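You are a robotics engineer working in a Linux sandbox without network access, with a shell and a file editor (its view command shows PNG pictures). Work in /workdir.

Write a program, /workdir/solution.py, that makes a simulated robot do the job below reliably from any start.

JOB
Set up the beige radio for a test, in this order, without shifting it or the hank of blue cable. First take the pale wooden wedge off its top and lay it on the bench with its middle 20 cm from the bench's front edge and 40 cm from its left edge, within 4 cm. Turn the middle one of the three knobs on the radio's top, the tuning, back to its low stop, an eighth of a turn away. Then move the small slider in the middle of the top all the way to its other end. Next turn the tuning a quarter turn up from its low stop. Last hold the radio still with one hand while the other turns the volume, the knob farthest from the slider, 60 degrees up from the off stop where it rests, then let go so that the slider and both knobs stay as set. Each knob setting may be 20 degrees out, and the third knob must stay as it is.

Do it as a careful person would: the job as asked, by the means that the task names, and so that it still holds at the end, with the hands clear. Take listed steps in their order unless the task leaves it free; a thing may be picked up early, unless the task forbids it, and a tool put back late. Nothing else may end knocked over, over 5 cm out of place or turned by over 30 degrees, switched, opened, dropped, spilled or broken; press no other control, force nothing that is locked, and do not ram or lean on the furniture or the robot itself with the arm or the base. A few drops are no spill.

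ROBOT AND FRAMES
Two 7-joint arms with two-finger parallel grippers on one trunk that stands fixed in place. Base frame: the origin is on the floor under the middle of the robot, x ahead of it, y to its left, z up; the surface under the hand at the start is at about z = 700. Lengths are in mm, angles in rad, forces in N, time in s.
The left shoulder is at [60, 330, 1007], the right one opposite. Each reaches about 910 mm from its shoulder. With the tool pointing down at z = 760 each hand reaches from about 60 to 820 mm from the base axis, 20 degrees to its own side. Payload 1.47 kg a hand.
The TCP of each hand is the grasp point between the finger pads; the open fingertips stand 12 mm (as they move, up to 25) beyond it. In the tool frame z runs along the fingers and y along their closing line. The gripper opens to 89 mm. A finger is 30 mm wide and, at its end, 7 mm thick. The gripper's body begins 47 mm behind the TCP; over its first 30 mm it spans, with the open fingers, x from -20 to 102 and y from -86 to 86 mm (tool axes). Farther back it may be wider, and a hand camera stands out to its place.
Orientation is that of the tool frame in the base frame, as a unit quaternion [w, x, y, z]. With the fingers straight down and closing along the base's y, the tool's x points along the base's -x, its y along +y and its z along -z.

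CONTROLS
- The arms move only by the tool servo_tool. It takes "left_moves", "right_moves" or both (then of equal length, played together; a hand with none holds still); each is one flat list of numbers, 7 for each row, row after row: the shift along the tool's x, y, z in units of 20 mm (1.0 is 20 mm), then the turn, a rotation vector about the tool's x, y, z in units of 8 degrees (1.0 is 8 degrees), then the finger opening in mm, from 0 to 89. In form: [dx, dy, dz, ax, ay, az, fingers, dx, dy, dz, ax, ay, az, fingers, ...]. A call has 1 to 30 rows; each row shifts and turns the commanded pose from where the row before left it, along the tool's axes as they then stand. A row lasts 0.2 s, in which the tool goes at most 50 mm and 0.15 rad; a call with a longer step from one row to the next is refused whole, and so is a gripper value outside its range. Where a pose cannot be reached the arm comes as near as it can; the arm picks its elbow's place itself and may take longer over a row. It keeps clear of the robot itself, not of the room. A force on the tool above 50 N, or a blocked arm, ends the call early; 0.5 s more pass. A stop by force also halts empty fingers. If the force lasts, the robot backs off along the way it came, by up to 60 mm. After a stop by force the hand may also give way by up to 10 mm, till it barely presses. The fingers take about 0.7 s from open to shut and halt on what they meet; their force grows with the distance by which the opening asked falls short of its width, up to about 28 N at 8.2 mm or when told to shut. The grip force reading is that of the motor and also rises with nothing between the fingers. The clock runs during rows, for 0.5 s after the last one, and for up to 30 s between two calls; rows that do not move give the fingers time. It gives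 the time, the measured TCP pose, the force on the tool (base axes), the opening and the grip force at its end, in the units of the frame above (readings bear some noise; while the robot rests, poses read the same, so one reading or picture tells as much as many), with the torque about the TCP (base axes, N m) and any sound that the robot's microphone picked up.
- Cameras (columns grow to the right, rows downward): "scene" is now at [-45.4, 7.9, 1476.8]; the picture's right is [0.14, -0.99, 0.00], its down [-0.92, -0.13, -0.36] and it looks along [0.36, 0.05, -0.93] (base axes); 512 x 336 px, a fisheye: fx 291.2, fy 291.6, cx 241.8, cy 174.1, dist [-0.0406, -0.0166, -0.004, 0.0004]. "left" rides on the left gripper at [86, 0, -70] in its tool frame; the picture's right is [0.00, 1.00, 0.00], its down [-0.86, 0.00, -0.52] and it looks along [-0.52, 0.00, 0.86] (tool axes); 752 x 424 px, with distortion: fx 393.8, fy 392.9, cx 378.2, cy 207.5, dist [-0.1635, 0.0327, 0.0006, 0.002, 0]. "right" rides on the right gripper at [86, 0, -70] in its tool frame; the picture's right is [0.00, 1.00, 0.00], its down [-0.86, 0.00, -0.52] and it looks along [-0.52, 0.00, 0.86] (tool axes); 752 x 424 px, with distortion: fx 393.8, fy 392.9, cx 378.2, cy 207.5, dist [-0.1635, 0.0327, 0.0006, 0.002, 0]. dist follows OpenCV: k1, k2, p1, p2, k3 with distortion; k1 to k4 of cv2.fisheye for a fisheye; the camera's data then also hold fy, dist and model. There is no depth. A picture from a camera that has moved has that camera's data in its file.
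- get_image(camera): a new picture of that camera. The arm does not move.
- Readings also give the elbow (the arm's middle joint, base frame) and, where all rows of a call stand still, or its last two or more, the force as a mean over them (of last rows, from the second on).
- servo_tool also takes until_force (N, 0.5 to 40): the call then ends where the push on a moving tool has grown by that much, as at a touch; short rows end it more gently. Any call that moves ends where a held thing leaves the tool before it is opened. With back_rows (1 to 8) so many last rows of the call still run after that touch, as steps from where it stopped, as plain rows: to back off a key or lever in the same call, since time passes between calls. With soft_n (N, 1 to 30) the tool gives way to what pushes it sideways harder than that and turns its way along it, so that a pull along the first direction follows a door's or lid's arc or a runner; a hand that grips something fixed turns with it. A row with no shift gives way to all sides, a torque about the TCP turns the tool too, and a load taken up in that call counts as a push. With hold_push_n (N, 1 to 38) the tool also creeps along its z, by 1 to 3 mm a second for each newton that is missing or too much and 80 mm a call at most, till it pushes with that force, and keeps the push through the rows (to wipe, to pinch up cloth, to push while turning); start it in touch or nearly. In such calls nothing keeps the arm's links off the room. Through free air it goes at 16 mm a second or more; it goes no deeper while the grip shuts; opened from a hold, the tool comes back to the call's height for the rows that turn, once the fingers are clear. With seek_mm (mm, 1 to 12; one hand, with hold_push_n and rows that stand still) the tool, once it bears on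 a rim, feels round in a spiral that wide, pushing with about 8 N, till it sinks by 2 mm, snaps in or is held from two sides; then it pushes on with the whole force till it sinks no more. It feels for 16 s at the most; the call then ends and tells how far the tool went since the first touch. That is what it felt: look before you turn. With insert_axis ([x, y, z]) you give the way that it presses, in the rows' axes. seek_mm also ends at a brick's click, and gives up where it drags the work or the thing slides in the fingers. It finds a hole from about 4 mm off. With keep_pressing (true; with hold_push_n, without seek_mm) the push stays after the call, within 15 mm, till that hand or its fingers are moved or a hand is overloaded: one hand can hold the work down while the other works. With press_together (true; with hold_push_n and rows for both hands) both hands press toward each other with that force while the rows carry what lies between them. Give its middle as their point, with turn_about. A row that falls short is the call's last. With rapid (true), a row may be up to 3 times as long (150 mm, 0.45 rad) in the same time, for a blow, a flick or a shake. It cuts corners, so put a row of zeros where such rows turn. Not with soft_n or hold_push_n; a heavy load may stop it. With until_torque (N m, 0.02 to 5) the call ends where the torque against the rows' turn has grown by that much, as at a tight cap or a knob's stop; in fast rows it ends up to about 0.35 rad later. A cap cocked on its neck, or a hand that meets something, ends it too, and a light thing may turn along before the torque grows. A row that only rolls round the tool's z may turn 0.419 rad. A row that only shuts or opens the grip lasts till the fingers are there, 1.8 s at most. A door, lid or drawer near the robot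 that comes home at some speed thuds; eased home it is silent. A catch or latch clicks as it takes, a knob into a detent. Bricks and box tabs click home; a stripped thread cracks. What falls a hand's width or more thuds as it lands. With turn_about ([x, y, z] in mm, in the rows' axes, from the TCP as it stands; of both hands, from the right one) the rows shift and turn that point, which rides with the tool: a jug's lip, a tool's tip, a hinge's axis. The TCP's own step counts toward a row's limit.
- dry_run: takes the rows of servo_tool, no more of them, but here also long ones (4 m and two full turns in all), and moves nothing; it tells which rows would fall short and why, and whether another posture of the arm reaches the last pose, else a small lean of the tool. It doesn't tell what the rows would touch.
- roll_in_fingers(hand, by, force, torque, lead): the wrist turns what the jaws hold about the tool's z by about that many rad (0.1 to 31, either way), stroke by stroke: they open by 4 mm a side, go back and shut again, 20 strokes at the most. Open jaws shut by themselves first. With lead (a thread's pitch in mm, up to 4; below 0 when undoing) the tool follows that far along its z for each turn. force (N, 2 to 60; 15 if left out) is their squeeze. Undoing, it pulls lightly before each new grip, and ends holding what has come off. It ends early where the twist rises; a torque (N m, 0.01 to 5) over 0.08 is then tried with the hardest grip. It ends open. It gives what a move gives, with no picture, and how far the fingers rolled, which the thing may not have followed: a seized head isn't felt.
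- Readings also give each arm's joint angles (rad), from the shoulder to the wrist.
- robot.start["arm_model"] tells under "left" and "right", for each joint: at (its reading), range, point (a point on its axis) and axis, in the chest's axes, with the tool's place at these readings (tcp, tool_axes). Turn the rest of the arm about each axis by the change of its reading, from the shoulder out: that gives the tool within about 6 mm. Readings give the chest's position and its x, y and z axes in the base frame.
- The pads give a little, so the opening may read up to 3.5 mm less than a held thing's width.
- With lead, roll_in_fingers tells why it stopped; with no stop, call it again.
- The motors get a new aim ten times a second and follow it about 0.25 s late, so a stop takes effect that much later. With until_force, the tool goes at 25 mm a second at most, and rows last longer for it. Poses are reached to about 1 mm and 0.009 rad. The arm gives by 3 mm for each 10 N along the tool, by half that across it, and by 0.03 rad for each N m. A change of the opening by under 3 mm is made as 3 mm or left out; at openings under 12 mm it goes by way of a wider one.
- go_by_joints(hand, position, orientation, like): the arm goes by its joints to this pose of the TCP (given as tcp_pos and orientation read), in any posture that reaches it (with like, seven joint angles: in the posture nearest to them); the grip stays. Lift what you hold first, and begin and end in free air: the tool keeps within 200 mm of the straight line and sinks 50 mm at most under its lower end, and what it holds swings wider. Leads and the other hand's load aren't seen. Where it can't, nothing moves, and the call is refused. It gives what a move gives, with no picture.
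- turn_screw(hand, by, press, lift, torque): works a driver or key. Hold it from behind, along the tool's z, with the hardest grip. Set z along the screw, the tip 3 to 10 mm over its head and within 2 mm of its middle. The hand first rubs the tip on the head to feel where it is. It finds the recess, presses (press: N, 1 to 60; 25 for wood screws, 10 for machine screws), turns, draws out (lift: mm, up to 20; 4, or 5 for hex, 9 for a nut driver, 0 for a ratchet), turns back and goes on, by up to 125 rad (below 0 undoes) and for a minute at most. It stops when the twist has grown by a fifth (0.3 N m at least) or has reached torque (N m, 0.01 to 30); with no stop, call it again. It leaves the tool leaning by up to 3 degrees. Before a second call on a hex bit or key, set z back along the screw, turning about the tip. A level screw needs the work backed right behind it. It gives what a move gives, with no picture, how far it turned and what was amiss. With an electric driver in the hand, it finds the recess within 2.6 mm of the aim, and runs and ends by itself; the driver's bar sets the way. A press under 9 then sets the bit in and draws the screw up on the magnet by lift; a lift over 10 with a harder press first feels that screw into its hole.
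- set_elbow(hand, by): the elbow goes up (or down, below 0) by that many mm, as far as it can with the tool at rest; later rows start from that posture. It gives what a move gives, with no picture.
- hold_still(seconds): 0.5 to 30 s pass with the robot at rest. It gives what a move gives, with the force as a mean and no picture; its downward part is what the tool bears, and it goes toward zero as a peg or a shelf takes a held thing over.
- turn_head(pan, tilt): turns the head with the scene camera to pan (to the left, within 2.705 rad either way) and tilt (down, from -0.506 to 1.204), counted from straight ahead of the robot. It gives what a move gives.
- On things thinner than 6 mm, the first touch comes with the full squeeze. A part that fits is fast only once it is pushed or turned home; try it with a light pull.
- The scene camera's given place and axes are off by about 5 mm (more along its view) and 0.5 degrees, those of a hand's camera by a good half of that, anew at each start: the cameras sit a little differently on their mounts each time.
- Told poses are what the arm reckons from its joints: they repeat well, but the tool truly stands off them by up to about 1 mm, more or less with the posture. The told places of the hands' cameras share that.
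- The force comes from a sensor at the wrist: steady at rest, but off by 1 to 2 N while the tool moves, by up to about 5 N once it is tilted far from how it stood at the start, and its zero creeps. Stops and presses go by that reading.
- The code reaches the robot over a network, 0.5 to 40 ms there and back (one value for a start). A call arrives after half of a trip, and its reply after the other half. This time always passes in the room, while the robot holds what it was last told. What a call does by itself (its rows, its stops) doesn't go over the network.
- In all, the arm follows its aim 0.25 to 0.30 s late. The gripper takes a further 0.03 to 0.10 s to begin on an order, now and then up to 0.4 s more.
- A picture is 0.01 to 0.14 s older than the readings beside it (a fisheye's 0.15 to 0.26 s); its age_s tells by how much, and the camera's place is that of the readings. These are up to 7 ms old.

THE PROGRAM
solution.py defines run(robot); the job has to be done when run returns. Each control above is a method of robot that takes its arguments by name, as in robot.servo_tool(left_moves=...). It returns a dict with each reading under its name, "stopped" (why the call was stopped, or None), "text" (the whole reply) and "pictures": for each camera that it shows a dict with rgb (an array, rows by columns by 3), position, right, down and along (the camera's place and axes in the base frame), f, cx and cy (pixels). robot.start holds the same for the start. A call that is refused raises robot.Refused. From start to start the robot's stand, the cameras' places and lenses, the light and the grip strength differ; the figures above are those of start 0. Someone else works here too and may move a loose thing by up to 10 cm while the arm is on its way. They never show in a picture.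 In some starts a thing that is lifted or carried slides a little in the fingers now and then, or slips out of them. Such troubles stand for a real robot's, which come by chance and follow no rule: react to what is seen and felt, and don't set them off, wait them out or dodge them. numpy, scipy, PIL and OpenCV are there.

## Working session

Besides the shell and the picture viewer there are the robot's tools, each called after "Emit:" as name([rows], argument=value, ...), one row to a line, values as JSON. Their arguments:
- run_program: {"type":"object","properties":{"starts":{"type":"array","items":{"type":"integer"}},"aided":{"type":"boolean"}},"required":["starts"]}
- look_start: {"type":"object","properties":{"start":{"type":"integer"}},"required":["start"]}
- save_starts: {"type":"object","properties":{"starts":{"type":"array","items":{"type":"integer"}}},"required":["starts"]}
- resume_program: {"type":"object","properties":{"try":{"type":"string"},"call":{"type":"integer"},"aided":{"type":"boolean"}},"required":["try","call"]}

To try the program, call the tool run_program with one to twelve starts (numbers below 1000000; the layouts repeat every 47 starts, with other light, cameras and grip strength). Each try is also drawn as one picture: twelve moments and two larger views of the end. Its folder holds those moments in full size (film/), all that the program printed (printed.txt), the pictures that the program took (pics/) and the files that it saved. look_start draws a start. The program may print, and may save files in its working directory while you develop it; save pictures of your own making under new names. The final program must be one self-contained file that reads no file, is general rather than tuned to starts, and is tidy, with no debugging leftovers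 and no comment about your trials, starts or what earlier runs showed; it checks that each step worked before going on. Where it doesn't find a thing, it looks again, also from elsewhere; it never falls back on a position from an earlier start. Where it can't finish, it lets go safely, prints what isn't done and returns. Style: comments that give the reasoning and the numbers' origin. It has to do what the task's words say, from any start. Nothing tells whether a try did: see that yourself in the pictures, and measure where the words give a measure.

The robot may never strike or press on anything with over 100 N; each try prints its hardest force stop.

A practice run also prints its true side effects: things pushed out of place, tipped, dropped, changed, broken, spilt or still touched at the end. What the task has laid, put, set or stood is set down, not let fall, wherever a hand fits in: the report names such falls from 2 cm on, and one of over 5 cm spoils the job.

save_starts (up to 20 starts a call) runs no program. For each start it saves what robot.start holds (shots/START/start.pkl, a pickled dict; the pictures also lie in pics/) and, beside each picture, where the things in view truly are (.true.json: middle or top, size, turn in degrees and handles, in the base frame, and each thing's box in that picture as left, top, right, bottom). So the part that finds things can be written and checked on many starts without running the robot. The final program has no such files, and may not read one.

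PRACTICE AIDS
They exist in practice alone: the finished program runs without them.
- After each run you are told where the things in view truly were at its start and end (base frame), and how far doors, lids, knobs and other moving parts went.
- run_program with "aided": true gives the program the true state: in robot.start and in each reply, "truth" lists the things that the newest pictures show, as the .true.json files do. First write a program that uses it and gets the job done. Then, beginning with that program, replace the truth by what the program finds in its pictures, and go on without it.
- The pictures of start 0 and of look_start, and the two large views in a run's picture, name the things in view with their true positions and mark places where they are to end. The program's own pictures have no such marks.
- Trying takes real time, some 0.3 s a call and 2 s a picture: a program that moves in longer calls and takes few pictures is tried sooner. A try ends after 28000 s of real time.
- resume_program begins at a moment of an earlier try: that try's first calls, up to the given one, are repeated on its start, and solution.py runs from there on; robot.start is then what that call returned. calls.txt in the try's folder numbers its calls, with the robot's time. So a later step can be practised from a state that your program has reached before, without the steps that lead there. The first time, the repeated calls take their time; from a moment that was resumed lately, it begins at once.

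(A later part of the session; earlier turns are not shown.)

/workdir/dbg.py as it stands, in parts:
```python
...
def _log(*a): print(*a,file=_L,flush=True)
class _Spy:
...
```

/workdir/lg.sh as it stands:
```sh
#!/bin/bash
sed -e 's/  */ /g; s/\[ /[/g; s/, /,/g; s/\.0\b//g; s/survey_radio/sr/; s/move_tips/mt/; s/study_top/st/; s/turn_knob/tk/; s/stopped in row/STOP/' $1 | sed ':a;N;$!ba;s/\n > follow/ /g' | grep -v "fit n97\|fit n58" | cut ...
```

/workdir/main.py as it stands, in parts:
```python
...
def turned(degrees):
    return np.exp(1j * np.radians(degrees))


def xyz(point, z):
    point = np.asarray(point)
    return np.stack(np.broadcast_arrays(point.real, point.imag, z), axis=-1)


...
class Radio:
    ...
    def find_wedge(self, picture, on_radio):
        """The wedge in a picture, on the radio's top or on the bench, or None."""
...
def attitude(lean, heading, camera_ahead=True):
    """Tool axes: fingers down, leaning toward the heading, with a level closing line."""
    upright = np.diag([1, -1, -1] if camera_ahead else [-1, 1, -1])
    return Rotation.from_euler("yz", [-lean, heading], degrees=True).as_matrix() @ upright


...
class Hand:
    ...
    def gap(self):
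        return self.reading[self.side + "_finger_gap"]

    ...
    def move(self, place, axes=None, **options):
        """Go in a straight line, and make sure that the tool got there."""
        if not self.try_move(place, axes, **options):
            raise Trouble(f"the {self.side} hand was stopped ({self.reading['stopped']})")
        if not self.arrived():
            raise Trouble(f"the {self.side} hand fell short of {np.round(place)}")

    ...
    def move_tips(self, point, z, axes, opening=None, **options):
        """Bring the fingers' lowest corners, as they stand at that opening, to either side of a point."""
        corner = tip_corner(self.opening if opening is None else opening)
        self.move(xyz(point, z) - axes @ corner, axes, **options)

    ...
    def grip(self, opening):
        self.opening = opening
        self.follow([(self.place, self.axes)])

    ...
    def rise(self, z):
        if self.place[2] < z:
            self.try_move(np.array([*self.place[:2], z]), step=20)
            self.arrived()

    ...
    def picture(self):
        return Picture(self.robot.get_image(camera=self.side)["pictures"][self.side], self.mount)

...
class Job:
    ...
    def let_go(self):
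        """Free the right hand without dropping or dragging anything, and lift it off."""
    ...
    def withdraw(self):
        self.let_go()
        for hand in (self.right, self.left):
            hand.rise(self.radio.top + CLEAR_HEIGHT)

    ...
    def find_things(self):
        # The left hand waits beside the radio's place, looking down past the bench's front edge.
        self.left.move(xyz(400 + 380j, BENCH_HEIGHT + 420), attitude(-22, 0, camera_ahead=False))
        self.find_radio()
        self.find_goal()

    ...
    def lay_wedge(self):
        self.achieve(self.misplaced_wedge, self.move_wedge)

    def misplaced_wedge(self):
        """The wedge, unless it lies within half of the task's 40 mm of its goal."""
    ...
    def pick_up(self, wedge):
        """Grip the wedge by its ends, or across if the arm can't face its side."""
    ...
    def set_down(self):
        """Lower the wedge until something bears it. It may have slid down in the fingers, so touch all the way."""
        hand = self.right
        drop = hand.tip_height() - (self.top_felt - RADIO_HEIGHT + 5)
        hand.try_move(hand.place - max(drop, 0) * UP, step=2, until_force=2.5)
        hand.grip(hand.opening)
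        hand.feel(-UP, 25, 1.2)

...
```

Emit:
run_program(starts=[46,47,48,49,50,51,52,53])

```text
start 46: the program ran to its end; ended at 263 s after 164 calls; force stops 0; side effects: none; picture: runs/015_start46/film.png
truly, at the start (base frame, mm): pale wooden wedge middle [766.0, 50.0, 806.0], turned -90.0 degrees; repair bench top top [715.0, -152.0, 700.0], turned -90.0 degrees; radio tuning knob middle [741.0, -67.0, 806.0], turned to 45.0 degrees (shut 0.0, open 270.0); radio mode slider middle [740.0, -5.0, 803.0], slid to 0.0 (shut 0.0, open 12.0); portable radio middle [765.0, -5.0, 756.0], turned -90.0 degrees; radio volume knob middle [741.0, -90.0, 806.0], turned to 0.0 degrees (shut 0.0, open 270.0)
truly, at the end (base frame, mm): pale wooden wedge middle [564.0, 66.0, 706.0], turned -63.0 degrees; repair bench top top [715.0, -152.0, 700.0], turned -90.0 degrees; radio tuning knob middle [741.0, -67.0, 806.0], turned to 89.6 degrees (shut 0.0, open 270.0); radio mode slider middle [740.0, -17.0, 803.0], slid to 12.0 (shut 0.0, open 12.0); portable radio middle [765.0, -5.0, 756.0], turned -90.0 degrees; radio volume knob middle [741.0, -90.0, 806.0], turned to 61.3 degrees (shut 0.0, open 270.0); new four-inch woofer middle [710.0, 250.0, 724.0], turned -90.0 degrees; radio tone knob middle [741.0, -44.0, 806.0], turned to 0.0 degrees (shut 0.0, open 270.0); woofer screw middle [675.0, 379.0, 706.0], turned -14.0 degrees; woofer screw middle [696.0, 370.0, 706.0], turned 76.0 degrees; screw dish middle [690.0, 385.0, 710.0], turned -90.0 degrees; woofer screw middle [684.0, 402.0, 706.0], turned 124.0 degrees; woofer screw middle [707.0, 391.0, 706.0], turned 34.0 degrees; insulating tape middle [830.0, 320.0, 709.0], turned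 -90.0 degrees; blue cable hank middle [832.0, 56.0, 762.0], turned -90.0 degrees; sanding block middle [850.0, 405.0, 715.0], turned 0.0 degrees
truly, parts that move: radio tuning knob turns from 0 (shut) to 270 (open) degrees: 45 at the start, 0 to 89.6 on the way, 89.6 at the end; radio mode slider slides from 0 (shut) to 12 (open) mm: 0 at the start, 0 to 12 on the way, 12 at the end; radio volume knob turns from 0 (shut) to 270 (open) degrees: 0 at the start, 0 to 61.3 on the way, 61.3 at the end; radio tone knob turns from 0 (shut) to 270 (open) degrees: 0 at the start, 0 to 0 on the way, 0 at the end; left bench drawer slides from 0 (shut) to 280 (open) mm: 0 at the start, 0 to 0 on the way, 0 at the end
Tuning 89, volume 61, third knob moved by -2 degrees; slider 0.2 mm from its end.
The radio is set up.

start 47: the program ran to its end; ended at 258 s after 161 calls; force stops 0; side effects: none; picture: runs/015_start47/film.png
truly, at the start (base frame, mm): pale wooden wedge middle [716.0, 100.0, 806.0], turned -90.0 degrees; repair bench top top [665.0, -102.0, 700.0], turned -90.0 degrees; radio tuning knob middle [691.0, -17.0, 806.0], turned to 45.0 degrees (shut 0.0, open 270.0); radio mode slider middle [690.0, 45.0, 803.0], slid to 0.0 (shut 0.0, open 12.0); portable radio middle [715.0, 45.0, 756.0], turned -90.0 degrees; radio volume knob middle [691.0, -40.0, 806.0], turned to 0.0 degrees (shut 0.0, open 270.0)
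truly, at the end (base frame, mm): pale wooden wedge middle [514.0, 115.0, 706.0], turned -62.0 degrees; repair bench top top [665.0, -102.0, 700.0], turned -90.0 degrees; radio tuning knob middle [690.0, -17.0, 806.0], turned to 89.9 degrees (shut 0.0, open 270.0); radio mode slider middle [689.0, 33.0, 803.0], slid to 12.0 (shut 0.0, open 12.0); portable radio middle [714.0, 46.0, 756.0], turned -90.0 degrees; radio volume knob middle [690.0, -40.0, 806.0], turned to 59.2 degrees (shut 0.0, open 270.0); new four-inch woofer middle [660.0, 300.0, 724.0], turned -90.0 degrees; woofer screw middle [625.0, 429.0, 706.0], turned -14.0 degrees; radio tone knob middle [690.0, 6.0, 806.0], turned to 0.0 degrees (shut 0.0, open 270.0); woofer screw middle [646.0, 420.0, 706.0], turned 76.0 degrees; screw dish middle [640.0, 435.0, 710.0], turned -90.0 degrees; woofer screw middle [634.0, 452.0, 706.0], turned 124.0 degrees; woofer screw middle [657.0, 441.0, 706.0], turned 34.0 degrees; insulating tape middle [780.0, 370.0, 709.0], turned -90.0 degrees; blue cable hank middle [782.0, 106.0, 762.0], turned -90.0 degrees; sanding block middle [800.0, 455.0, 715.0], turned 0.0 degrees
truly, parts that move: radio tuning knob turns from 0 (shut) to 270 (open) degrees: 45 at the start, 0 to 89.9 on the way, 89.9 at the end; radio mode slider slides from 0 (shut) to 12 (open) mm: 0 at the start, 0 to 12 on the way, 12 at the end; radio volume knob turns from 0 (shut) to 270 (open) degrees: 0 at the start, 0 to 59.3 on the way, 59.2 at the end; radio tone knob turns from 0 (shut) to 270 (open) degrees: 0 at the start, 0 to 0 on the way, 0 at the end; left bench drawer slides from 0 (shut) to 280 (open) mm: 0 at the start, 0 to 0 on the way, 0 at the end; right bench drawer slides from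 0 (shut) to 280 (open) mm: 0 at the start, 0 to 0 on the way, 0 at the end
Tuning 90, volume 60, third knob moved by -2 degrees; slider 0.2 mm from its end.
The radio is set up.

start 48: the program ran to its end; ended at 260 s after 160 calls; force stops 0; side effects: none; picture: runs/015_start48/film.png
truly, at the start (base frame, mm): pale wooden wedge middle [766.0, 0.0, 806.0], turned -90.0 degrees; repair bench top top [715.0, -202.0, 700.0], turned -90.0 degrees; radio tuning knob middle [741.0, -117.0, 806.0], turned to 45.0 degrees (shut 0.0, open 270.0); radio mode slider middle [740.0, -55.0, 803.0], slid to 0.0 (shut 0.0, open 12.0); portable radio middle [765.0, -55.0, 756.0], turned -90.0 degrees; radio volume knob middle [741.0, -140.0, 806.0], turned to 0.0 degrees (shut 0.0, open 270.0)
truly, at the end (base frame, mm): pale wooden wedge middle [562.0, 20.0, 706.0], turned -64.0 degrees; repair bench top top [715.0, -202.0, 700.0], turned -90.0 degrees; radio tuning knob middle [740.0, -117.0, 806.0], turned to 90.0 degrees (shut 0.0, open 270.0); radio mode slider middle [739.0, -67.0, 803.0], slid to 12.0 (shut 0.0, open 12.0); portable radio middle [765.0, -55.0, 756.0], turned -90.0 degrees; radio volume knob middle [740.0, -140.0, 806.0], turned to 62.8 degrees (shut 0.0, open 270.0); new four-inch woofer middle [710.0, 200.0, 724.0], turned -90.0 degrees; woofer screw middle [675.0, 329.0, 706.0], turned -14.0 degrees; woofer screw middle [696.0, 320.0, 706.0], turned 76.0 degrees; radio tone knob middle [740.0, -94.0, 806.0], turned to 0.0 degrees (shut 0.0, open 270.0); screw dish middle [690.0, 335.0, 710.0], turned -90.0 degrees; woofer screw middle [684.0, 352.0, 706.0], turned 124.0 degrees; woofer screw middle [707.0, 341.0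, 706.0], turned 34.0 degrees; insulating tape middle [830.0, 270.0, 709.0], turned -90.0 degrees; blue cable hank middle [832.0, 6.0, 762.0], turned -90.0 degrees; sanding block middle [850.0, 355.0, 715.0], turned 0.0 degrees
truly, parts that move: radio tuning knob turns from 0 (shut) to 270 (open) degrees: 45 at the start, -0 to 90 on the way, 90 at the end; radio mode slider slides from 0 (shut) to 12 (open) mm: 0 at the start, 0 to 12 on the way, 12 at the end; radio volume knob turns from 0 (shut) to 270 (open) degrees: 0 at the start, 0 to 62.8 on the way, 62.8 at the end; radio tone knob turns from 0 (shut) to 270 (open) degrees: 0 at the start, 0 to 0 on the way, 0 at the end; left bench drawer slides from 0 (shut) to 280 (open) mm: 0 at the start, 0 to 0 on the way, 0 at the end; right bench drawer slides from 0 (shut) to 280 (open) mm: 0 at the start, 0 to 0 on the way, 0 at the end
Tuning 90, volume 62, third knob moved by 2 degrees; slider 0.1 mm from its end.
The radio is set up.

start 49: the program ran to its end; ended at 262 s after 165 calls; force stops 0; side effects: none; picture: runs/015_start49/film.png
truly, at the start (base frame, mm): pale wooden wedge middle [716.0, 50.0, 806.0], turned -90.0 degrees; repair bench top top [665.0, -152.0, 700.0], turned -90.0 degrees; radio tuning knob middle [691.0, -67.0, 806.0], turned to 45.0 degrees (shut 0.0, open 270.0); portable radio middle [715.0, -5.0, 756.0], turned -90.0 degrees; radio volume knob middle [691.0, -90.0, 806.0], turned to 0.0 degrees (shut 0.0, open 270.0); amplifier board middle [706.0, -203.0, 766.0], turned -90.0 degrees; radio tone knob middle [691.0, -44.0, 806.0], turned to 0.0 degrees (shut 0.0, open 270.0); terminal tag middle [714.0, -282.0, 751.0], turned -40.0 degrees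; three-inch woofer middle [749.0, -256.0, 767.0], turned -78.0 degrees
truly, at the end (base frame, mm): pale wooden wedge middle [511.0, 71.0, 706.0], turned -63.0 degrees; repair bench top top [665.0, -152.0, 700.0], turned -90.0 degrees; radio tuning knob middle [691.0, -67.0, 806.0], turned to 91.8 degrees (shut 0.0, open 270.0); radio mode slider middle [690.0, -17.0, 803.0], slid to 12.0 (shut 0.0, open 12.0); portable radio middle [715.0, -5.0, 756.0], turned -90.0 degrees; radio volume knob middle [691.0, -90.0, 806.0], turned to 60.1 degrees (shut 0.0, open 270.0); new four-inch woofer middle [660.0, 250.0, 724.0], turned -90.0 degrees; woofer screw middle [625.0, 379.0, 706.0], turned -14.0 degrees; woofer screw middle [646.0, 370.0, 706.0], turned 76.0 degrees; radio tone knob middle [691.0, -44.0, 806.0], turned to 0.0 degrees (shut 0.0, open 270.0); screw dish middle [640.0, 385.0, 710.0], turned -90.0 degrees; woofer screw middle [634.0, 402.0, 706.0], turned 124.0 degrees; woofer screw middle [657.0, 391.0, 706.0], turned 34.0 degrees; insulating tape middle [780.0, 320.0, 709.0], turned -90.0 degrees; blue cable hank middle [782.0, 56.0, 762.0], turned -90.0 degrees; sanding block middle [800.0, 405.0, 715.0], turned 0.0 degrees
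truly, parts that move: radio tuning knob turns from 0 (shut) to 270 (open) degrees: 45 at the start, 0 to 91.8 on the way, 91.8 at the end; radio volume knob turns from 0 (shut) to 270 (open) degrees: 0 at the start, 0 to 60.2 on the way, 60.1 at the end; radio tone knob turns from 0 (shut) to 270 (open) degrees: 0 at the start, 0 to 0 on the way, 0 at the end; radio mode slider slides from 0 (shut) to 12 (open) mm: 0 at the start, 0 to 12 on the way, 12 at the end; left bench drawer slides from 0 (shut) to 280 (open) mm: 0 at the start, 0 to 0 on the way, 0 at the end
Tuning 92, volume 60, third knob moved by -1 degrees; slider 0.4 mm from its end.
The radio is set up.

start 50: the program ran to its end; ended at 261 s after 163 calls; force stops 0; side effects: none; picture: runs/015_start50/film.png
truly, at the start (base frame, mm): pale wooden wedge middle [816.0, 50.0, 806.0], turned -90.0 degrees; repair bench top top [765.0, -152.0, 700.0], turned -90.0 degrees; radio tuning knob middle [791.0, -67.0, 806.0], turned to 45.0 degrees (shut 0.0, open 270.0); radio mode slider middle [790.0, -5.0, 803.0], slid to 0.0 (shut 0.0, open 12.0); portable radio middle [815.0, -4.0, 756.0], turned -90.0 degrees; radio volume knob middle [791.0, -90.0, 806.0], turned to 0.0 degrees (shut 0.0, open 270.0)
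truly, at the end (base frame, mm): pale wooden wedge middle [615.0, 68.0, 706.0], turned -63.0 degrees; repair bench top top [765.0, -152.0, 700.0], turned -90.0 degrees; radio tuning knob middle [791.0, -67.0, 806.0], turned to 91.2 degrees (shut 0.0, open 270.0); radio mode slider middle [790.0, -17.0, 803.0], slid to 12.0 (shut 0.0, open 12.0); portable radio middle [815.0, -5.0, 756.0], turned -90.0 degrees; radio volume knob middle [791.0, -90.0, 806.0], turned to 60.7 degrees (shut 0.0, open 270.0); new four-inch woofer middle [760.0, 250.0, 724.0], turned -90.0 degrees; woofer screw middle [725.0, 380.0, 706.0], turned -14.0 degrees; radio tone knob middle [791.0, -44.0, 806.0], turned to 0.0 degrees (shut 0.0, open 270.0); woofer screw middle [745.0, 370.0, 706.0], turned 76.0 degrees; screw dish middle [740.0, 385.0, 710.0], turned -90.0 degrees; woofer screw middle [734.0, 402.0, 706.0], turned 124.0 degrees; woofer screw middle [757.0, 391.0, 706.0], turned 34.0 degrees; insulating tape middle [880.0, 320.0, 709.0], turned -90.0 degrees; blue cable hank middle [882.0, 56.0, 762.0], turned -90.0 degrees; sanding block middle [900.0, 405.0, 715.0], turned 0.0 degrees
truly, parts that move: radio tuning knob turns from 0 (shut) to 270 (open) degrees: 45 at the start, -0 to 91.7 on the way, 91.2 at the end; radio mode slider slides from 0 (shut) to 12 (open) mm: 0 at the start, 0 to 12 on the way, 12 at the end; radio volume knob turns from 0 (shut) to 270 (open) degrees: 0 at the start, 0 to 60.7 on the way, 60.7 at the end; radio tone knob turns from 0 (shut) to 270 (open) degrees: 0 at the start, 0 to 0 on the way, 0 at the end; left bench drawer slides from 0 (shut) to 280 (open) mm: 0 at the start, 0 to 0 on the way, 0 at the end
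Tuning 92, volume 61, third knob moved by 1 degrees; slider 0.4 mm from its end.
The radio is set up.

start 51: the program ran to its end; ended at 262 s after 161 calls; force stops 0; side effects: none; picture: runs/015_start51/film.png
truly, at the start (base frame, mm): pale wooden wedge middle [766.0, 50.0, 806.0], turned -90.0 degrees; repair bench top top [715.0, -152.0, 700.0], turned -90.0 degrees; radio tuning knob middle [741.0, -67.0, 806.0], turned to 45.0 degrees (shut 0.0, open 270.0); radio mode slider middle [740.0, -5.0, 803.0], slid to 0.0 (shut 0.0, open 12.0); portable radio middle [765.0, -5.0, 756.0], turned -90.0 degrees; radio volume knob middle [741.0, -90.0, 806.0], turned to 0.0 degrees (shut 0.0, open 270.0)
truly, at the end (base frame, mm): pale wooden wedge middle [558.0, 72.0, 706.0], turned -63.0 degrees; repair bench top top [715.0, -152.0, 700.0], turned -90.0 degrees; radio tuning knob middle [741.0, -67.0, 806.0], turned to 90.2 degrees (shut 0.0, open 270.0); radio mode slider middle [740.0, -17.0, 803.0], slid to 12.0 (shut 0.0, open 12.0); portable radio middle [765.0, -5.0, 756.0], turned -90.0 degrees; radio volume knob middle [742.0, -90.0, 806.0], turned to 59.7 degrees (shut 0.0, open 270.0); new four-inch woofer middle [710.0, 250.0, 724.0], turned -90.0 degrees; woofer screw middle [675.0, 379.0, 706.0], turned -14.0 degrees; woofer screw middle [696.0, 370.0, 706.0], turned 76.0 degrees; screw dish middle [690.0, 385.0, 710.0], turned -90.0 degrees; radio tone knob middle [741.0, -44.0, 806.0], turned to 0.0 degrees (shut 0.0, open 270.0); woofer screw middle [684.0, 402.0, 706.0], turned 124.0 degrees; woofer screw middle [707.0, 391.0, 706.0], turned 34.0 degrees; insulating tape middle [830.0, 320.0, 709.0], turned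 -90.0 degrees; blue cable hank middle [832.0, 56.0, 762.0], turned -90.0 degrees; sanding block middle [850.0, 405.0, 715.0], turned 0.0 degrees
truly, parts that move: radio tuning knob turns from 0 (shut) to 270 (open) degrees: 45 at the start, -0 to 90.2 on the way, 90.2 at the end; radio mode slider slides from 0 (shut) to 12 (open) mm: 0 at the start, 0 to 12 on the way, 12 at the end; radio volume knob turns from 0 (shut) to 270 (open) degrees: 0 at the start, 0 to 59.7 on the way, 59.7 at the end; radio tone knob turns from 0 (shut) to 270 (open) degrees: 0 at the start, 0 to 0 on the way, 0 at the end; left bench drawer slides from 0 (shut) to 280 (open) mm: 0 at the start, 0 to 0 on the way, 0 at the end; right bench drawer slides from 0 (shut) to 280 (open) mm: 0 at the start, 0 to 0 on the way, 0 at the end
Tuning 90, volume 59, third knob moved by 1 degrees; slider 0.6 mm from its end.
The radio is set up.

start 52: the program ran to its end; ended at 258 s after 158 calls; force stops 0; side effects: none; picture: runs/015_start52/film.png
truly, at the start (base frame, mm): pale wooden wedge middle [716.0, 100.0, 806.0], turned -90.0 degrees; repair bench top top [665.0, -102.0, 700.0], turned -90.0 degrees; radio tuning knob middle [691.0, -17.0, 806.0], turned to 45.0 degrees (shut 0.0, open 270.0); radio mode slider middle [690.0, 45.0, 803.0], slid to 0.0 (shut 0.0, open 12.0); portable radio middle [715.0, 45.0, 756.0], turned -90.0 degrees; radio volume knob middle [691.0, -40.0, 806.0], turned to 0.0 degrees (shut 0.0, open 270.0)
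truly, at the end (base frame, mm): pale wooden wedge middle [506.0, 119.0, 706.0], turned -65.0 degrees; repair bench top top [665.0, -102.0, 700.0], turned -90.0 degrees; radio tuning knob middle [691.0, -17.0, 806.0], turned to 89.7 degrees (shut 0.0, open 270.0); radio mode slider middle [690.0, 33.0, 803.0], slid to 12.0 (shut 0.0, open 12.0); portable radio middle [715.0, 45.0, 756.0], turned -90.0 degrees; radio volume knob middle [690.0, -40.0, 806.0], turned to 61.3 degrees (shut 0.0, open 270.0); new four-inch woofer middle [660.0, 300.0, 724.0], turned -90.0 degrees; woofer screw middle [625.0, 429.0, 706.0], turned -14.0 degrees; woofer screw middle [646.0, 420.0, 706.0], turned 76.0 degrees; screw dish middle [640.0, 435.0, 710.0], turned -90.0 degrees; radio tone knob middle [691.0, 6.0, 806.0], turned to 0.0 degrees (shut 0.0, open 270.0); woofer screw middle [634.0, 452.0, 706.0], turned 124.0 degrees; woofer screw middle [657.0, 441.0, 706.0], turned 34.0 degrees; insulating tape middle [780.0, 370.0, 709.0], turned -90.0 degrees; sanding block middle [800.0, 455.0, 715.0], turned 0.0 degrees; blue cable hank middle [782.0, 106.0, 762.0], turned -90.0 degrees
truly, parts that move: radio tuning knob turns from 0 (shut) to 270 (open) degrees: 45 at the start, 0 to 89.7 on the way, 89.7 at the end; radio mode slider slides from 0 (shut) to 12 (open) mm: 0 at the start, 0 to 12 on the way, 12 at the end; radio volume knob turns from 0 (shut) to 270 (open) degrees: 0 at the start, 0 to 61.3 on the way, 61.3 at the end; radio tone knob turns from 0 (shut) to 270 (open) degrees: 0 at the start, 0 to 0 on the way, 0 at the end; left bench drawer slides from 0 (shut) to 280 (open) mm: 0 at the start, 0 to 0 on the way, 0 at the end; right bench drawer slides from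 0 (shut) to 280 (open) mm: 0 at the start, 0 to 0 on the way, 0 at the end
Tuning 90, volume 61, third knob moved by -3 degrees; slider 0.6 mm from its end.
The radio is set up.

start 53: the program ran to its end; ended at 266 s after 164 calls; force stops 0; side effects: none; picture: runs/015_start53/film.png
truly, at the start (base frame, mm): pale wooden wedge middle [766.0, 0.0, 806.0], turned -90.0 degrees; repair bench top top [715.0, -202.0, 700.0], turned -90.0 degrees; radio tuning knob middle [741.0, -117.0, 806.0], turned to 45.0 degrees (shut 0.0, open 270.0); radio mode slider middle [740.0, -55.0, 803.0], slid to 0.0 (shut 0.0, open 12.0); portable radio middle [765.0, -55.0, 756.0], turned -90.0 degrees; radio volume knob middle [741.0, -140.0, 806.0], turned to 0.0 degrees (shut 0.0, open 270.0)
truly, at the end (base frame, mm): pale wooden wedge middle [565.0, 18.0, 706.0], turned -62.0 degrees; repair bench top top [715.0, -202.0, 700.0], turned -90.0 degrees; radio tuning knob middle [739.0, -117.0, 806.0], turned to 91.3 degrees (shut 0.0, open 270.0); radio mode slider middle [738.0, -67.0, 803.0], slid to 12.0 (shut 0.0, open 12.0); portable radio middle [764.0, -54.0, 756.0], turned -91.0 degrees; radio volume knob middle [739.0, -140.0, 806.0], turned to 61.3 degrees (shut 0.0, open 270.0); new four-inch woofer middle [710.0, 200.0, 724.0], turned -90.0 degrees; woofer screw middle [675.0, 329.0, 706.0], turned -14.0 degrees; radio tone knob middle [739.0, -94.0, 806.0], turned to 0.0 degrees (shut 0.0, open 270.0); woofer screw middle [696.0, 320.0, 706.0], turned 76.0 degrees; screw dish middle [690.0, 335.0, 710.0], turned -90.0 degrees; woofer screw middle [684.0, 352.0, 706.0], turned 124.0 degrees; woofer screw middle [707.0, 341.0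, 706.0], turned 34.0 degrees; insulating tape middle [830.0, 270.0, 709.0], turned -90.0 degrees; blue cable hank middle [831.0, 6.0, 762.0], turned -90.0 degrees; sanding block middle [850.0, 355.0, 715.0], turned 0.0 degrees
truly, parts that move: radio tuning knob turns from 0 (shut) to 270 (open) degrees: 45 at the start, 0 to 91.3 on the way, 91.3 at the end; radio mode slider slides from 0 (shut) to 12 (open) mm: 0 at the start, 0 to 12 on the way, 12 at the end; radio volume knob turns from 0 (shut) to 270 (open) degrees: 0 at the start, 0 to 61.3 on the way, 61.3 at the end; radio tone knob turns from 0 (shut) to 270 (open) degrees: 0 at the start, 0 to 0 on the way, 0 at the end; left bench drawer slides from 0 (shut) to 280 (open) mm: 0 at the start, 0 to 0 on the way, 0 at the end
Tuning 92, volume 61, third knob moved by 0 degrees; slider 0.3 mm from its end.
The radio is set up.
```

```bash
cd /workdir; ./lg.sh runs/015_start53/log.txt 200 | awk '/pick_up/{f=1} f' | sed 's/err.*//' | grep -v "let_go\|change_posture\|pic \|look_at\|l feel\|set_down\|feel<pick"| head -100
```

```text
27 40s r mt<pick_up tip [763. 0.6 836.4] F [0.6 -0.1 -0.1] gap 67.9 0.1   
 > fit n294 0.97 763.3,-0.8 267.9
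29 44s r mt<lower_tips tip [762. -1. 803.3] F [0.2 0. -0.1] gap 67.9 0   
35 51s r mt<pick_up tip [760.3 -0.4 802. ] F [0.4 0. -0.3] gap 67.9 0.1   
36 52s r grip<pick_up tip [761.8 -0.5 801.1] F [0.4 -0. -0.3] gap 60 0   
37 54s r grip<pick_up tip [762.1 -0.5 800.9] F [0.3 -0. -0.3] gap 58.3 28.1   
38 55s r move_wedge<lay_wedge tip [757.3 -0.5 805.6] F [0.3 0. -0.3] gap 58.3 28   
39 57s r move_wedge<lay_wedge tip [748.9 -0.4 819.2] F [0.3 -0. -0.5] gap 58.3 27.6   
40 59s r move_wedge<lay_wedge tip [634.5 -0.7 819.5] F [0.1 -0. -0.4] gap 58.3 28.2   
41 61s r mt<move_wedge tip [561.9 16.1 717. ] F [-0.1 0.1 -0.2] gap 58.3 27.6   
52 77s r rise<misplaced_wedge tip [559.1 14.7 848.5] F [0.3 -0.2 -0.3] gap 73.9 0.1   
 > fit n294 0.96 562.7,17.1 296.3
 > fit n278 0.73 563.9,17.7 111.2
 > fit n828 0.95 739.3,-117.4 -0.2
 > read_knob ('tone',-1.2)
 > fit n828 0.95 739.1,-117.5 -0.2
 > read_knob ('tuning',44)
61 91s r mt<tk tip [739.3 -117.7 830.2] F [0.3 -0.1 -0.1] gap 20.9 0.1   
62 94s r mt<lower_tips tip [739.9 -117.1 803.8] F [0.1 -0.2 -0.1] gap 20.9 0.1   
63 95s r mt<tk tip [739. -117.5 804. ] F [0.1 -0.1 -0.1] gap 20.9 0.1   
64 97s r grip<tk tip [739.2 -117.9 804.2] F [0.6 -0.5 -0. ] gap 12 5.5   
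65 99s r mt<tk tip [739. -117.9 804.7] F [1.1 -1.4 -0. ] gap 11.5 5.4   
66 100s r grip<tk tip [739. -117.8 804.6] F [0.2 -0.3 -0.1] gap 20.9 0   
67 102s r mt<tk tip [738.5 -117.8 803.1] F [0.2 -0.3 0. ] gap 20.9 0.1   
68 104s r grip<tk tip [738.5 -117.9 803.4] F [-0. -0.2 0.5] gap 12 6.6   
69 106s r mt<tk tip [738.9 -117.9 803.8] F [0.9 -1.7 0.1] gap 12 6.8   
70 107s r grip<tk tip [738.7 -117.7 803.6] F [0.1 -0.4 -0.1] gap 20.9 0.1   
71 109s r mt<tk tip [739.1 -117.5 803.2] F [0.1 -0.3 -0.2] gap 20.9 0.1   
72 110s r grip<tk tip [738.9 -117.4 803.4] F [-0.2 -0. 0.2] gap 12 6.2   
73 113s r mt<tk tip [738.9 -118.1 803.8] F [0.1 -0.8 0.4] gap 12 6   
74 114s r grip<tk tip [738.6 -117.7 803.7] F [0.1 -0.3 0.1] gap 20.9 0.2   
 > fit n828 0.95 738.1,-117 -0.5
 > read_knob ('tuning',-2.3)
 > fit n828 0.95 738.1,-116.4 -0.6
 > read_slider -0.5,61.6
83 128s r mt<push_slider tip [738.2 -39.9 829.7] F [0.1 -0. -0.2] gap 0 22.4   
84 131s r mt<lower_tips tip [738.3 -40. 802.4] F [0.2 -0.1 0.1] gap 0 22.8   
85 135s r mt<push_slider tip [737.8 -56.4 802.2] F [0.3 1.5 -0.2] gap 0 22.6   
86 136s r feel<push_slider tip [737.8 -56.3 802.2] F [0.2 1.1 -0.1] gap 0 23.1   
87 137s r feel<push_slider tip [737.9 -56.4 802.2] F [-0.7 1.8 0. ] gap 0 22.6   
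88 138s r feel<push_slider tip [737.9 -56.5 802.2] F [0.8 3.1 -0.9] gap 0 22.2   
89 140s r push_slider<move_slider tip [738.2 -54.5 802. ] F [0.1 0.2 -0.1] gap 0 22.5   
 > fit n828 0.95 738.1,-116.4 -0.6
 > read_slider -1,49.8
 > fit n828 0.95 737.8,-116.9 -0.6
 > read_knob ('tuning',0.2)
97 152s r mt<tk tip [738.1 -116.6 829.7] F [0.2 0. -0.2] gap 20.4 0.2   
98 155s r mt<lower_tips tip [737.9 -117. 804.5] F [0. -0.3 0. ] gap 20.4 0   
99 156s r mt<tk tip [738. -117.1 804.7] F [-0. -0.3 0.1] gap 20.4 0   
100 157s r grip<tk tip [738.4 -117.4 804.4] F [1. -0.3 0.9] gap 12 7.1   
101 160s r mt<tk tip [738. -117.4 804.2] F [0.1 0.1 -0.1] gap 12 7.3   
102 161s r grip<tk tip [738. -117.4 804.1] F [0. -0. -0.2] gap 20.9 0.1   
103 163s r mt<tk tip [737.8 -116.9 804.3] F [-0.1 0. -0.2] gap 20.9 0   
104 164s r grip<tk tip [737.9 -117.2 804.4] F [0.6 -0.2 -0.2] gap 12 6.1   
105 167s r mt<tk tip [737.5 -117. 804.1] F [-0.1 0.1 -0.2] gap 12 6.4   
106 168s r grip<tk tip [737.7 -117.3 804.2] F [0.1 -0.1 -0.2] gap 20.9 0   
107 170s r mt<tk tip [738.6 -116.6 804.3] F [-0.1 -0.1 -0.3] gap 20.9 0.1   
108 171s r grip<tk tip [738.3 -116.7 804.3] F [-0.3 -0.4 -0. ] gap 12 5.6   
109 174s r mt<tk tip [738.2 -116.8 804.3] F [-0.9 1.5 -0.2] gap 12 5.8   
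110 176s r grip<tk tip [738.6 -117.2 804.5] F [-0.1 0.2 -0.2] gap 20.9 0.2   
111 177s r mt<tk tip [738.9 -116.5 804. ] F [-0.1 0.1 -0.1] gap 20.9 0.1   
112 179s r grip<tk tip [738.6 -116.4 804.1] F [0. -0.2 -0. ] gap 12 8.2   
113 182s r mt<tk tip [738.5 -116.7 803.8] F [-1.1 1.6 0.2] gap 12 8.1   
114 183s r grip<tk tip [738.5 -116.7 803.8] F [-0.1 0.3 -0. ] gap 20.9 0   
 > fit n828 0.95 737.5,-117 -0.7
 > read_knob ('tuning',90.4)
 > fit n828 0.95 737.3,-117.1 -0.7
 > read_knob ('volume',1.5)
122 196s l mt<hold_radio tip [738.6 14.9 839.5] F [0.3 0.9 1. ] gap 30.5 0.1   
123 199s l mt<lower_tips tip [738.8 15.2 805.1] F [0.1 1. 1.1] gap 30.5 0.1   
 > fit n828 0.95 737.2,-117.2 -0.6
 > read_knob ('volume',-1.3)
137 215s r mt<tk tip [736.5 -139.8 829.6] F [0.4 -0. 0.1] gap 20.9 0 LF 9.3   
138 218s r mt<lower_tips tip [736.3 -140.1 804.5] F [0.2 -0.2 0. ] gap 20.9 0.1 LF 9.4   
139 219s r mt<tk tip [736.4 -140.1 804.6] F [0.2 -0.2 0. ] gap 20.9 0.1 LF 9.3   
140 221s r grip<tk tip [737.8 -139.9 805.5] F [1.8 0.3 0.3] gap 11.5 7.1 LF 9.4   
141 224s r mt<tk tip [737.4 -140.1 805. ] F [0.9 0.1 2.4] gap 12 6.9 LF 9.4   
142 225s r grip<tk tip [737.7 -140.3 804.4] F [0.3 0.1 0.3] gap 20.9 0 LF 9.3   
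143 226s r mt<tk tip [737.8 -139.7 804.5] F [0.1 -0.1 -0.1] gap 20.9 0.1 LF 9.4   
144 228s r grip<tk tip [737.9 -139.9 804.8] F [1.1 -0.3 -0. ] gap 12 6.6 LF 9.5   
145 231s r mt<tk tip [737.9 -139.6 804.6] F [-2.7 0.4 0.8] gap 12 6.6 LF 9.3   
146 232s r grip<tk tip [738.1 -140.6 804.6] F [-0.3 0.1 -0.1] gap 20.9 0 LF 9.4   
147 234s r mt<tk tip [738.5 -140.2 804.2] F [-0.2 0.1 -0.2] gap 20.9 0.1 LF 9.4   
148 235s r grip<tk tip [738. -140.1 804.2] F [-0.3 -0. -0.2] gap 12 5.9 LF 9.4   
149 238s r mt<tk tip [737.9 -140.1 804.1] F [0. -0.3 -0.1] gap 12 10.8 LF 9.4   
150 239s r grip<tk tip [737.8 -140. 804.1] F [0.2 -0.1 -0.2] gap 20.9 0.2 LF 9.3   
 > fit n828 0.89 737,-117.4 -0.9
 > read_knob ('volume',60.9)
155 247s l rise<set_volume tip [737.8 15.8 961.3] F [-0.1 1.3 1.5] gap 30.5 0.2   
156 249s l set_volume<<module> tip [594.2 266.7 961.7] F [-0.1 1.3 1.3] gap 30.5 0   
 > fit n828 0.89 737.1,-117 -0.8
 > read_knob ('tone',-0.8)
 > read_knob ('tuning',91.6)
 > read_knob ('volume',61.4)
 > read_slider -0.4,49.7
 > fit n294 0.96 562.4,17.2 296.1
 > fit n278 0.73 563.6,17.6 111.3
164 266s r rise<withdraw tip [510.9 -8.3 971.8] F [0. -0.1 -0.1] gap 88.8 0   
```

View /workdir/runs/015_start53/film.png

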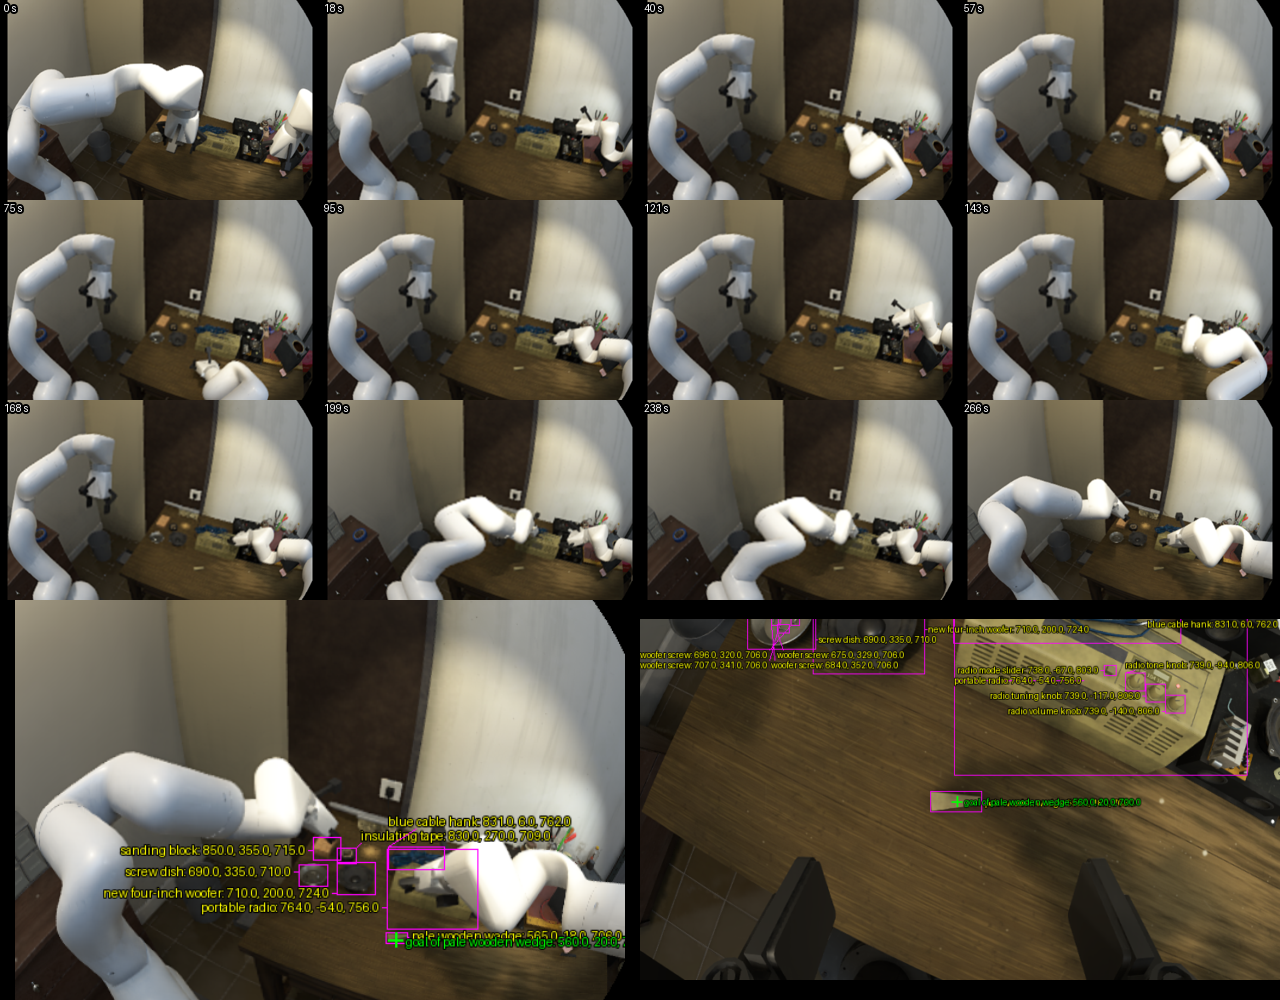

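```bash
cd /workdir; cat > t_drop.py <<'E'

# ---- practice test: lose the wedge in various ways, then only lay it
def run(robot):
    spy=_Spy(robot); job=Job(spy)
    rng=np.random.default_rng(int(abs(robot.start['left_tcp_pos'][0]*1000+robot.start['right_tcp_pos'][1]*77))+SEED)
    job.find_things()
    h=job.right
    for k,mode in enumerate(MODES):
        w=job.misplaced_wedge()
        if w is None:
            w=job.radio.find_wedge(h.picture(),False)
        job.pick_up(w)
        bench=job.top_felt-100
        if mode=='back':
            h.move(h.place+xyz(-5+0j,5),step=3); h.move(h.place+xyz(-8+0j,13),step=6)
        else:
            if w.on_radio:
                h.move(h.place+xyz(-5+0j,5),step=3); h.move(h.place+xyz(-8+0j,13),step=6)
                if mode=='edge': h.move(h.place+xyz(-rng.uniform(25,60)+0j,0))
                else: h.move(h.place+xyz(-110+0j,0))
            else: h.move(h.place+xyz(0j,20),step=6)
            if mode=='fall':
                h.move_tips(job.goal+rng.uniform(-30,60)+1j*rng.uniform(-40,30),bench+rng.uniform(60,120),attitude(55,rng.uniform(-10,40)),h.gap())
            if mode=='moved':
                h.move_tips(job.goal+rng.uniform(50,100)*turned(rng.uniform(0,360)),bench+12,attitude(55,rng.uniform(-30,70)),h.gap(),step=20)
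                job.set_down()
        op=h.opening; h.grip(89); h.rise(h.place[2]+40); job.wedge_laid=mode=='moved'
        job.let_go()
        _log('==== LOST',mode)
        try:
            job.lay_wedge(); o=spy.get_image(camera='right')
            print(mode,'ok',[(t['centre'],t.get('yaw')) for t in o['truth'] if 'wedge' in t['name']],'goal',np.round(job.goal))
        except (Trouble,robot.Refused) as t:
            o=spy.get_image(camera='right')
            print(mode,'FAILED',t,[(t['centre'],t.get('yaw')) for t in o['truth'] if 'wedge' in t['name']]); break
    job.withdraw()
E
(cat main.py dbg.py t_drop.py; echo "SEED=0;MODES=['fall','moved','moved','fall']") > solution.py
```

```text
(no output)
```

Emit:
run_program(starts=[0,1,3], aided=true)

```text
start 0: the program ran to its end; ended at 406 s after 226 calls; force stops 0; side effects: wood wedge was dropped, not set down; pale wooden wedge was let fall 9 cm into its place; picture: runs/016_start0/film.png
truly, at the start (base frame, mm): pale wooden wedge middle [716.0, 100.0, 806.0], turned -90.0 degrees; repair bench top top [665.0, -102.0, 700.0], turned -90.0 degrees; radio tuning knob middle [691.0, -17.0, 806.0], turned to 45.0 degrees (shut 0.0, open 270.0); radio mode slider middle [690.0, 45.0, 803.0], slid to 0.0 (shut 0.0, open 12.0); portable radio middle [715.0, 46.0, 756.0], turned -90.0 degrees; radio volume knob middle [691.0, -40.0, 806.0], turned to 0.0 degrees (shut 0.0, open 270.0)
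truly, at the end (base frame, mm): pale wooden wedge middle [514.0, 122.0, 706.0], turned -64.0 degrees; repair bench top top [665.0, -102.0, 700.0], turned -90.0 degrees; radio tuning knob middle [691.0, -17.0, 806.0], turned to 45.0 degrees (shut 0.0, open 270.0); radio mode slider middle [690.0, 45.0, 803.0], slid to 0.0 (shut 0.0, open 12.0); portable radio middle [715.0, 46.0, 756.0], turned -90.0 degrees; radio volume knob middle [691.0, -40.0, 806.0], turned to 0.0 degrees (shut 0.0, open 270.0); radio tone knob middle [691.0, 6.0, 806.0], turned to 0.0 degrees (shut 0.0, open 270.0); blue cable hank middle [783.0, 106.0, 762.0], turned -90.0 degrees; new four-inch woofer middle [660.0, 300.0, 724.0], turned -90.0 degrees; left bench drawer middle [475.0, 170.0, 597.0], slid to 0.0 (shut 0.0, open 280.0); amplifier board middle [706.0, -153.0, 766.0], turned -90.0 degrees; blue amplifier lead middle [751.0, -141.0, 754.0]
truly, parts that move: radio tuning knob turns from 0 (shut) to 270 (open) degrees: 45 at the start, 45 to 45 on the way, 45 at the end; radio mode slider slides from 0 (shut) to 12 (open) mm: 0 at the start, 0 to 0 on the way, 0 at the end; radio volume knob turns from 0 (shut) to 270 (open) degrees: 0 at the start, 0 to 0 on the way, 0 at the end; radio tone knob turns from 0 (shut) to 270 (open) degrees: 0 at the start, 0 to 0 on the way, 0 at the end; left bench drawer slides from 0 (shut) to 280 (open) mm: 0 at the start, 0 to 0 on the way, 0 at the end; right bench drawer slides from 0 (shut) to 280 (open) mm: 0 at the start, 0 to 0 on the way, 0 at the end
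fall ok [([499.0, 133.0, 706.0], -81.0)] goal (511+121j)
moved ok [([513.0, 122.0, 706.0], -64.0)] goal (511+121j)
moved ok [([514.0, 122.0, 706.0], -63.0)] goal (511+121j)
fall ok [([514.0, 122.0, 706.0], -64.0)] goal (511+121j)

start 1: the program ran to its end; ended at 456 s after 258 calls; force stops 0; side effects: wood wedge was dropped, not set down; pale wooden wedge was let fall 10 cm into its place; picture: runs/016_start1/film.png
truly, at the start (base frame, mm): pale wooden wedge middle [766.0, 0.0, 806.0], turned -90.0 degrees; repair bench top top [715.0, -202.0, 700.0], turned -90.0 degrees; radio tuning knob middle [741.0, -117.0, 806.0], turned to 45.0 degrees (shut 0.0, open 270.0); radio mode slider middle [740.0, -55.0, 803.0], slid to 0.0 (shut 0.0, open 12.0); portable radio middle [765.0, -54.0, 756.0], turned -90.0 degrees; radio volume knob middle [741.0, -140.0, 806.0], turned to 0.0 degrees (shut 0.0, open 270.0)
truly, at the end (base frame, mm): pale wooden wedge middle [564.0, 17.0, 706.0], turned -64.0 degrees; repair bench top top [715.0, -202.0, 700.0], turned -90.0 degrees; radio tuning knob middle [741.0, -117.0, 806.0], turned to 45.0 degrees (shut 0.0, open 270.0); radio mode slider middle [740.0, -55.0, 803.0], slid to -0.0 (shut 0.0, open 12.0); portable radio middle [765.0, -54.0, 756.0], turned -90.0 degrees; radio volume knob middle [741.0, -140.0, 806.0], turned to 0.0 degrees (shut 0.0, open 270.0); radio tone knob middle [741.0, -94.0, 806.0], turned to 0.0 degrees (shut 0.0, open 270.0); blue cable hank middle [833.0, 6.0, 762.0], turned -90.0 degrees; new four-inch woofer middle [710.0, 200.0, 724.0], turned -90.0 degrees; left bench drawer middle [525.0, 70.0, 597.0], slid to 0.0 (shut 0.0, open 280.0); amplifier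 board middle [756.0, -253.0, 766.0], turned -90.0 degrees; blue amplifier lead middle [801.0, -241.0, 754.0]
truly, parts that move: radio tuning knob turns from 0 (shut) to 270 (open) degrees: 45 at the start, 45 to 45 on the way, 45 at the end; radio mode slider slides from 0 (shut) to 12 (open) mm: 0 at the start, 0 to 0 on the way, -0 at the end; radio volume knob turns from 0 (shut) to 270 (open) degrees: 0 at the start, 0 to 0 on the way, 0 at the end; radio tone knob turns from 0 (shut) to 270 (open) degrees: 0 at the start, 0 to 0 on the way, 0 at the end; left bench drawer slides from 0 (shut) to 280 (open) mm: 0 at the start, 0 to 0 on the way, 0 at the end; right bench drawer slides from 0 (shut) to 280 (open) mm: 0 at the start, 0 to 0 on the way, 0 at the end
fall ok [([564.0, 16.0, 706.0], -63.0)] goal (562+16j)
moved ok [([564.0, 16.0, 706.0], -64.0)] goal (562+16j)
moved ok [([563.0, 15.0, 706.0], -64.0)] goal (562+16j)
fall ok [([564.0, 17.0, 706.0], -64.0)] goal (562+16j)

start 3: the program ran to its end; ended at 451 s after 253 calls; force stops 0; side effects: wood wedge was dropped, not set down; pale wooden wedge was let fall 5 cm into its place; picture: runs/016_start3/film.png
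truly, at the start (base frame, mm): pale wooden wedge middle [816.0, 50.0, 806.0], turned -90.0 degrees; repair bench top top [765.0, -152.0, 700.0], turned -90.0 degrees; radio tuning knob middle [791.0, -67.0, 806.0], turned to 45.0 degrees (shut 0.0, open 270.0); radio mode slider middle [790.0, -5.0, 803.0], slid to 0.0 (shut 0.0, open 12.0); portable radio middle [815.0, -4.0, 756.0], turned -90.0 degrees; radio volume knob middle [791.0, -90.0, 806.0], turned to 0.0 degrees (shut 0.0, open 270.0)
truly, at the end (base frame, mm): pale wooden wedge middle [611.0, 77.0, 706.0], turned -157.0 degrees; repair bench top top [765.0, -152.0, 700.0], turned -90.0 degrees; radio tuning knob middle [791.0, -67.0, 806.0], turned to 45.0 degrees (shut 0.0, open 270.0); radio mode slider middle [790.0, -5.0, 803.0], slid to 0.0 (shut 0.0, open 12.0); portable radio middle [815.0, -4.0, 756.0], turned -90.0 degrees; radio volume knob middle [791.0, -90.0, 806.0], turned to 0.0 degrees (shut 0.0, open 270.0); radio tone knob middle [791.0, -44.0, 806.0], turned to 0.0 degrees (shut 0.0, open 270.0); new four-inch woofer middle [760.0, 250.0, 724.0], turned -90.0 degrees; blue cable hank middle [883.0, 56.0, 762.0], turned -90.0 degrees; left bench drawer middle [575.0, 120.0, 597.0], slid to 0.0 (shut 0.0, open 280.0); amplifier board middle [806.0, -203.0, 766.0], turned -90.0 degrees; blue amplifier lead middle [851.0, -191.0, 754.0]
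truly, parts that move: radio tuning knob turns from 0 (shut) to 270 (open) degrees: 45 at the start, 45 to 45 on the way, 45 at the end; radio mode slider slides from 0 (shut) to 12 (open) mm: 0 at the start, 0 to 0 on the way, 0 at the end; radio volume knob turns from 0 (shut) to 270 (open) degrees: 0 at the start, 0 to 0 on the way, 0 at the end; radio tone knob turns from 0 (shut) to 270 (open) degrees: 0 at the start, 0 to 0 on the way, 0 at the end; left bench drawer slides from 0 (shut) to 280 (open) mm: 0 at the start, 0 to 0 on the way, 0 at the end; right bench drawer slides from 0 (shut) to 280 (open) mm: 0 at the start, 0 to 0 on the way, 0 at the end
fall ok [([612.0, 75.0, 709.0], -64.0)] goal (610+74j)
moved ok [([612.0, 76.0, 709.0], -60.0)] goal (610+74j)
moved ok [([612.0, 75.0, 709.0], -63.0)] goal (610+74j)
fall ok [([611.0, 77.0, 706.0], -157.0)] goal (610+74j)
```

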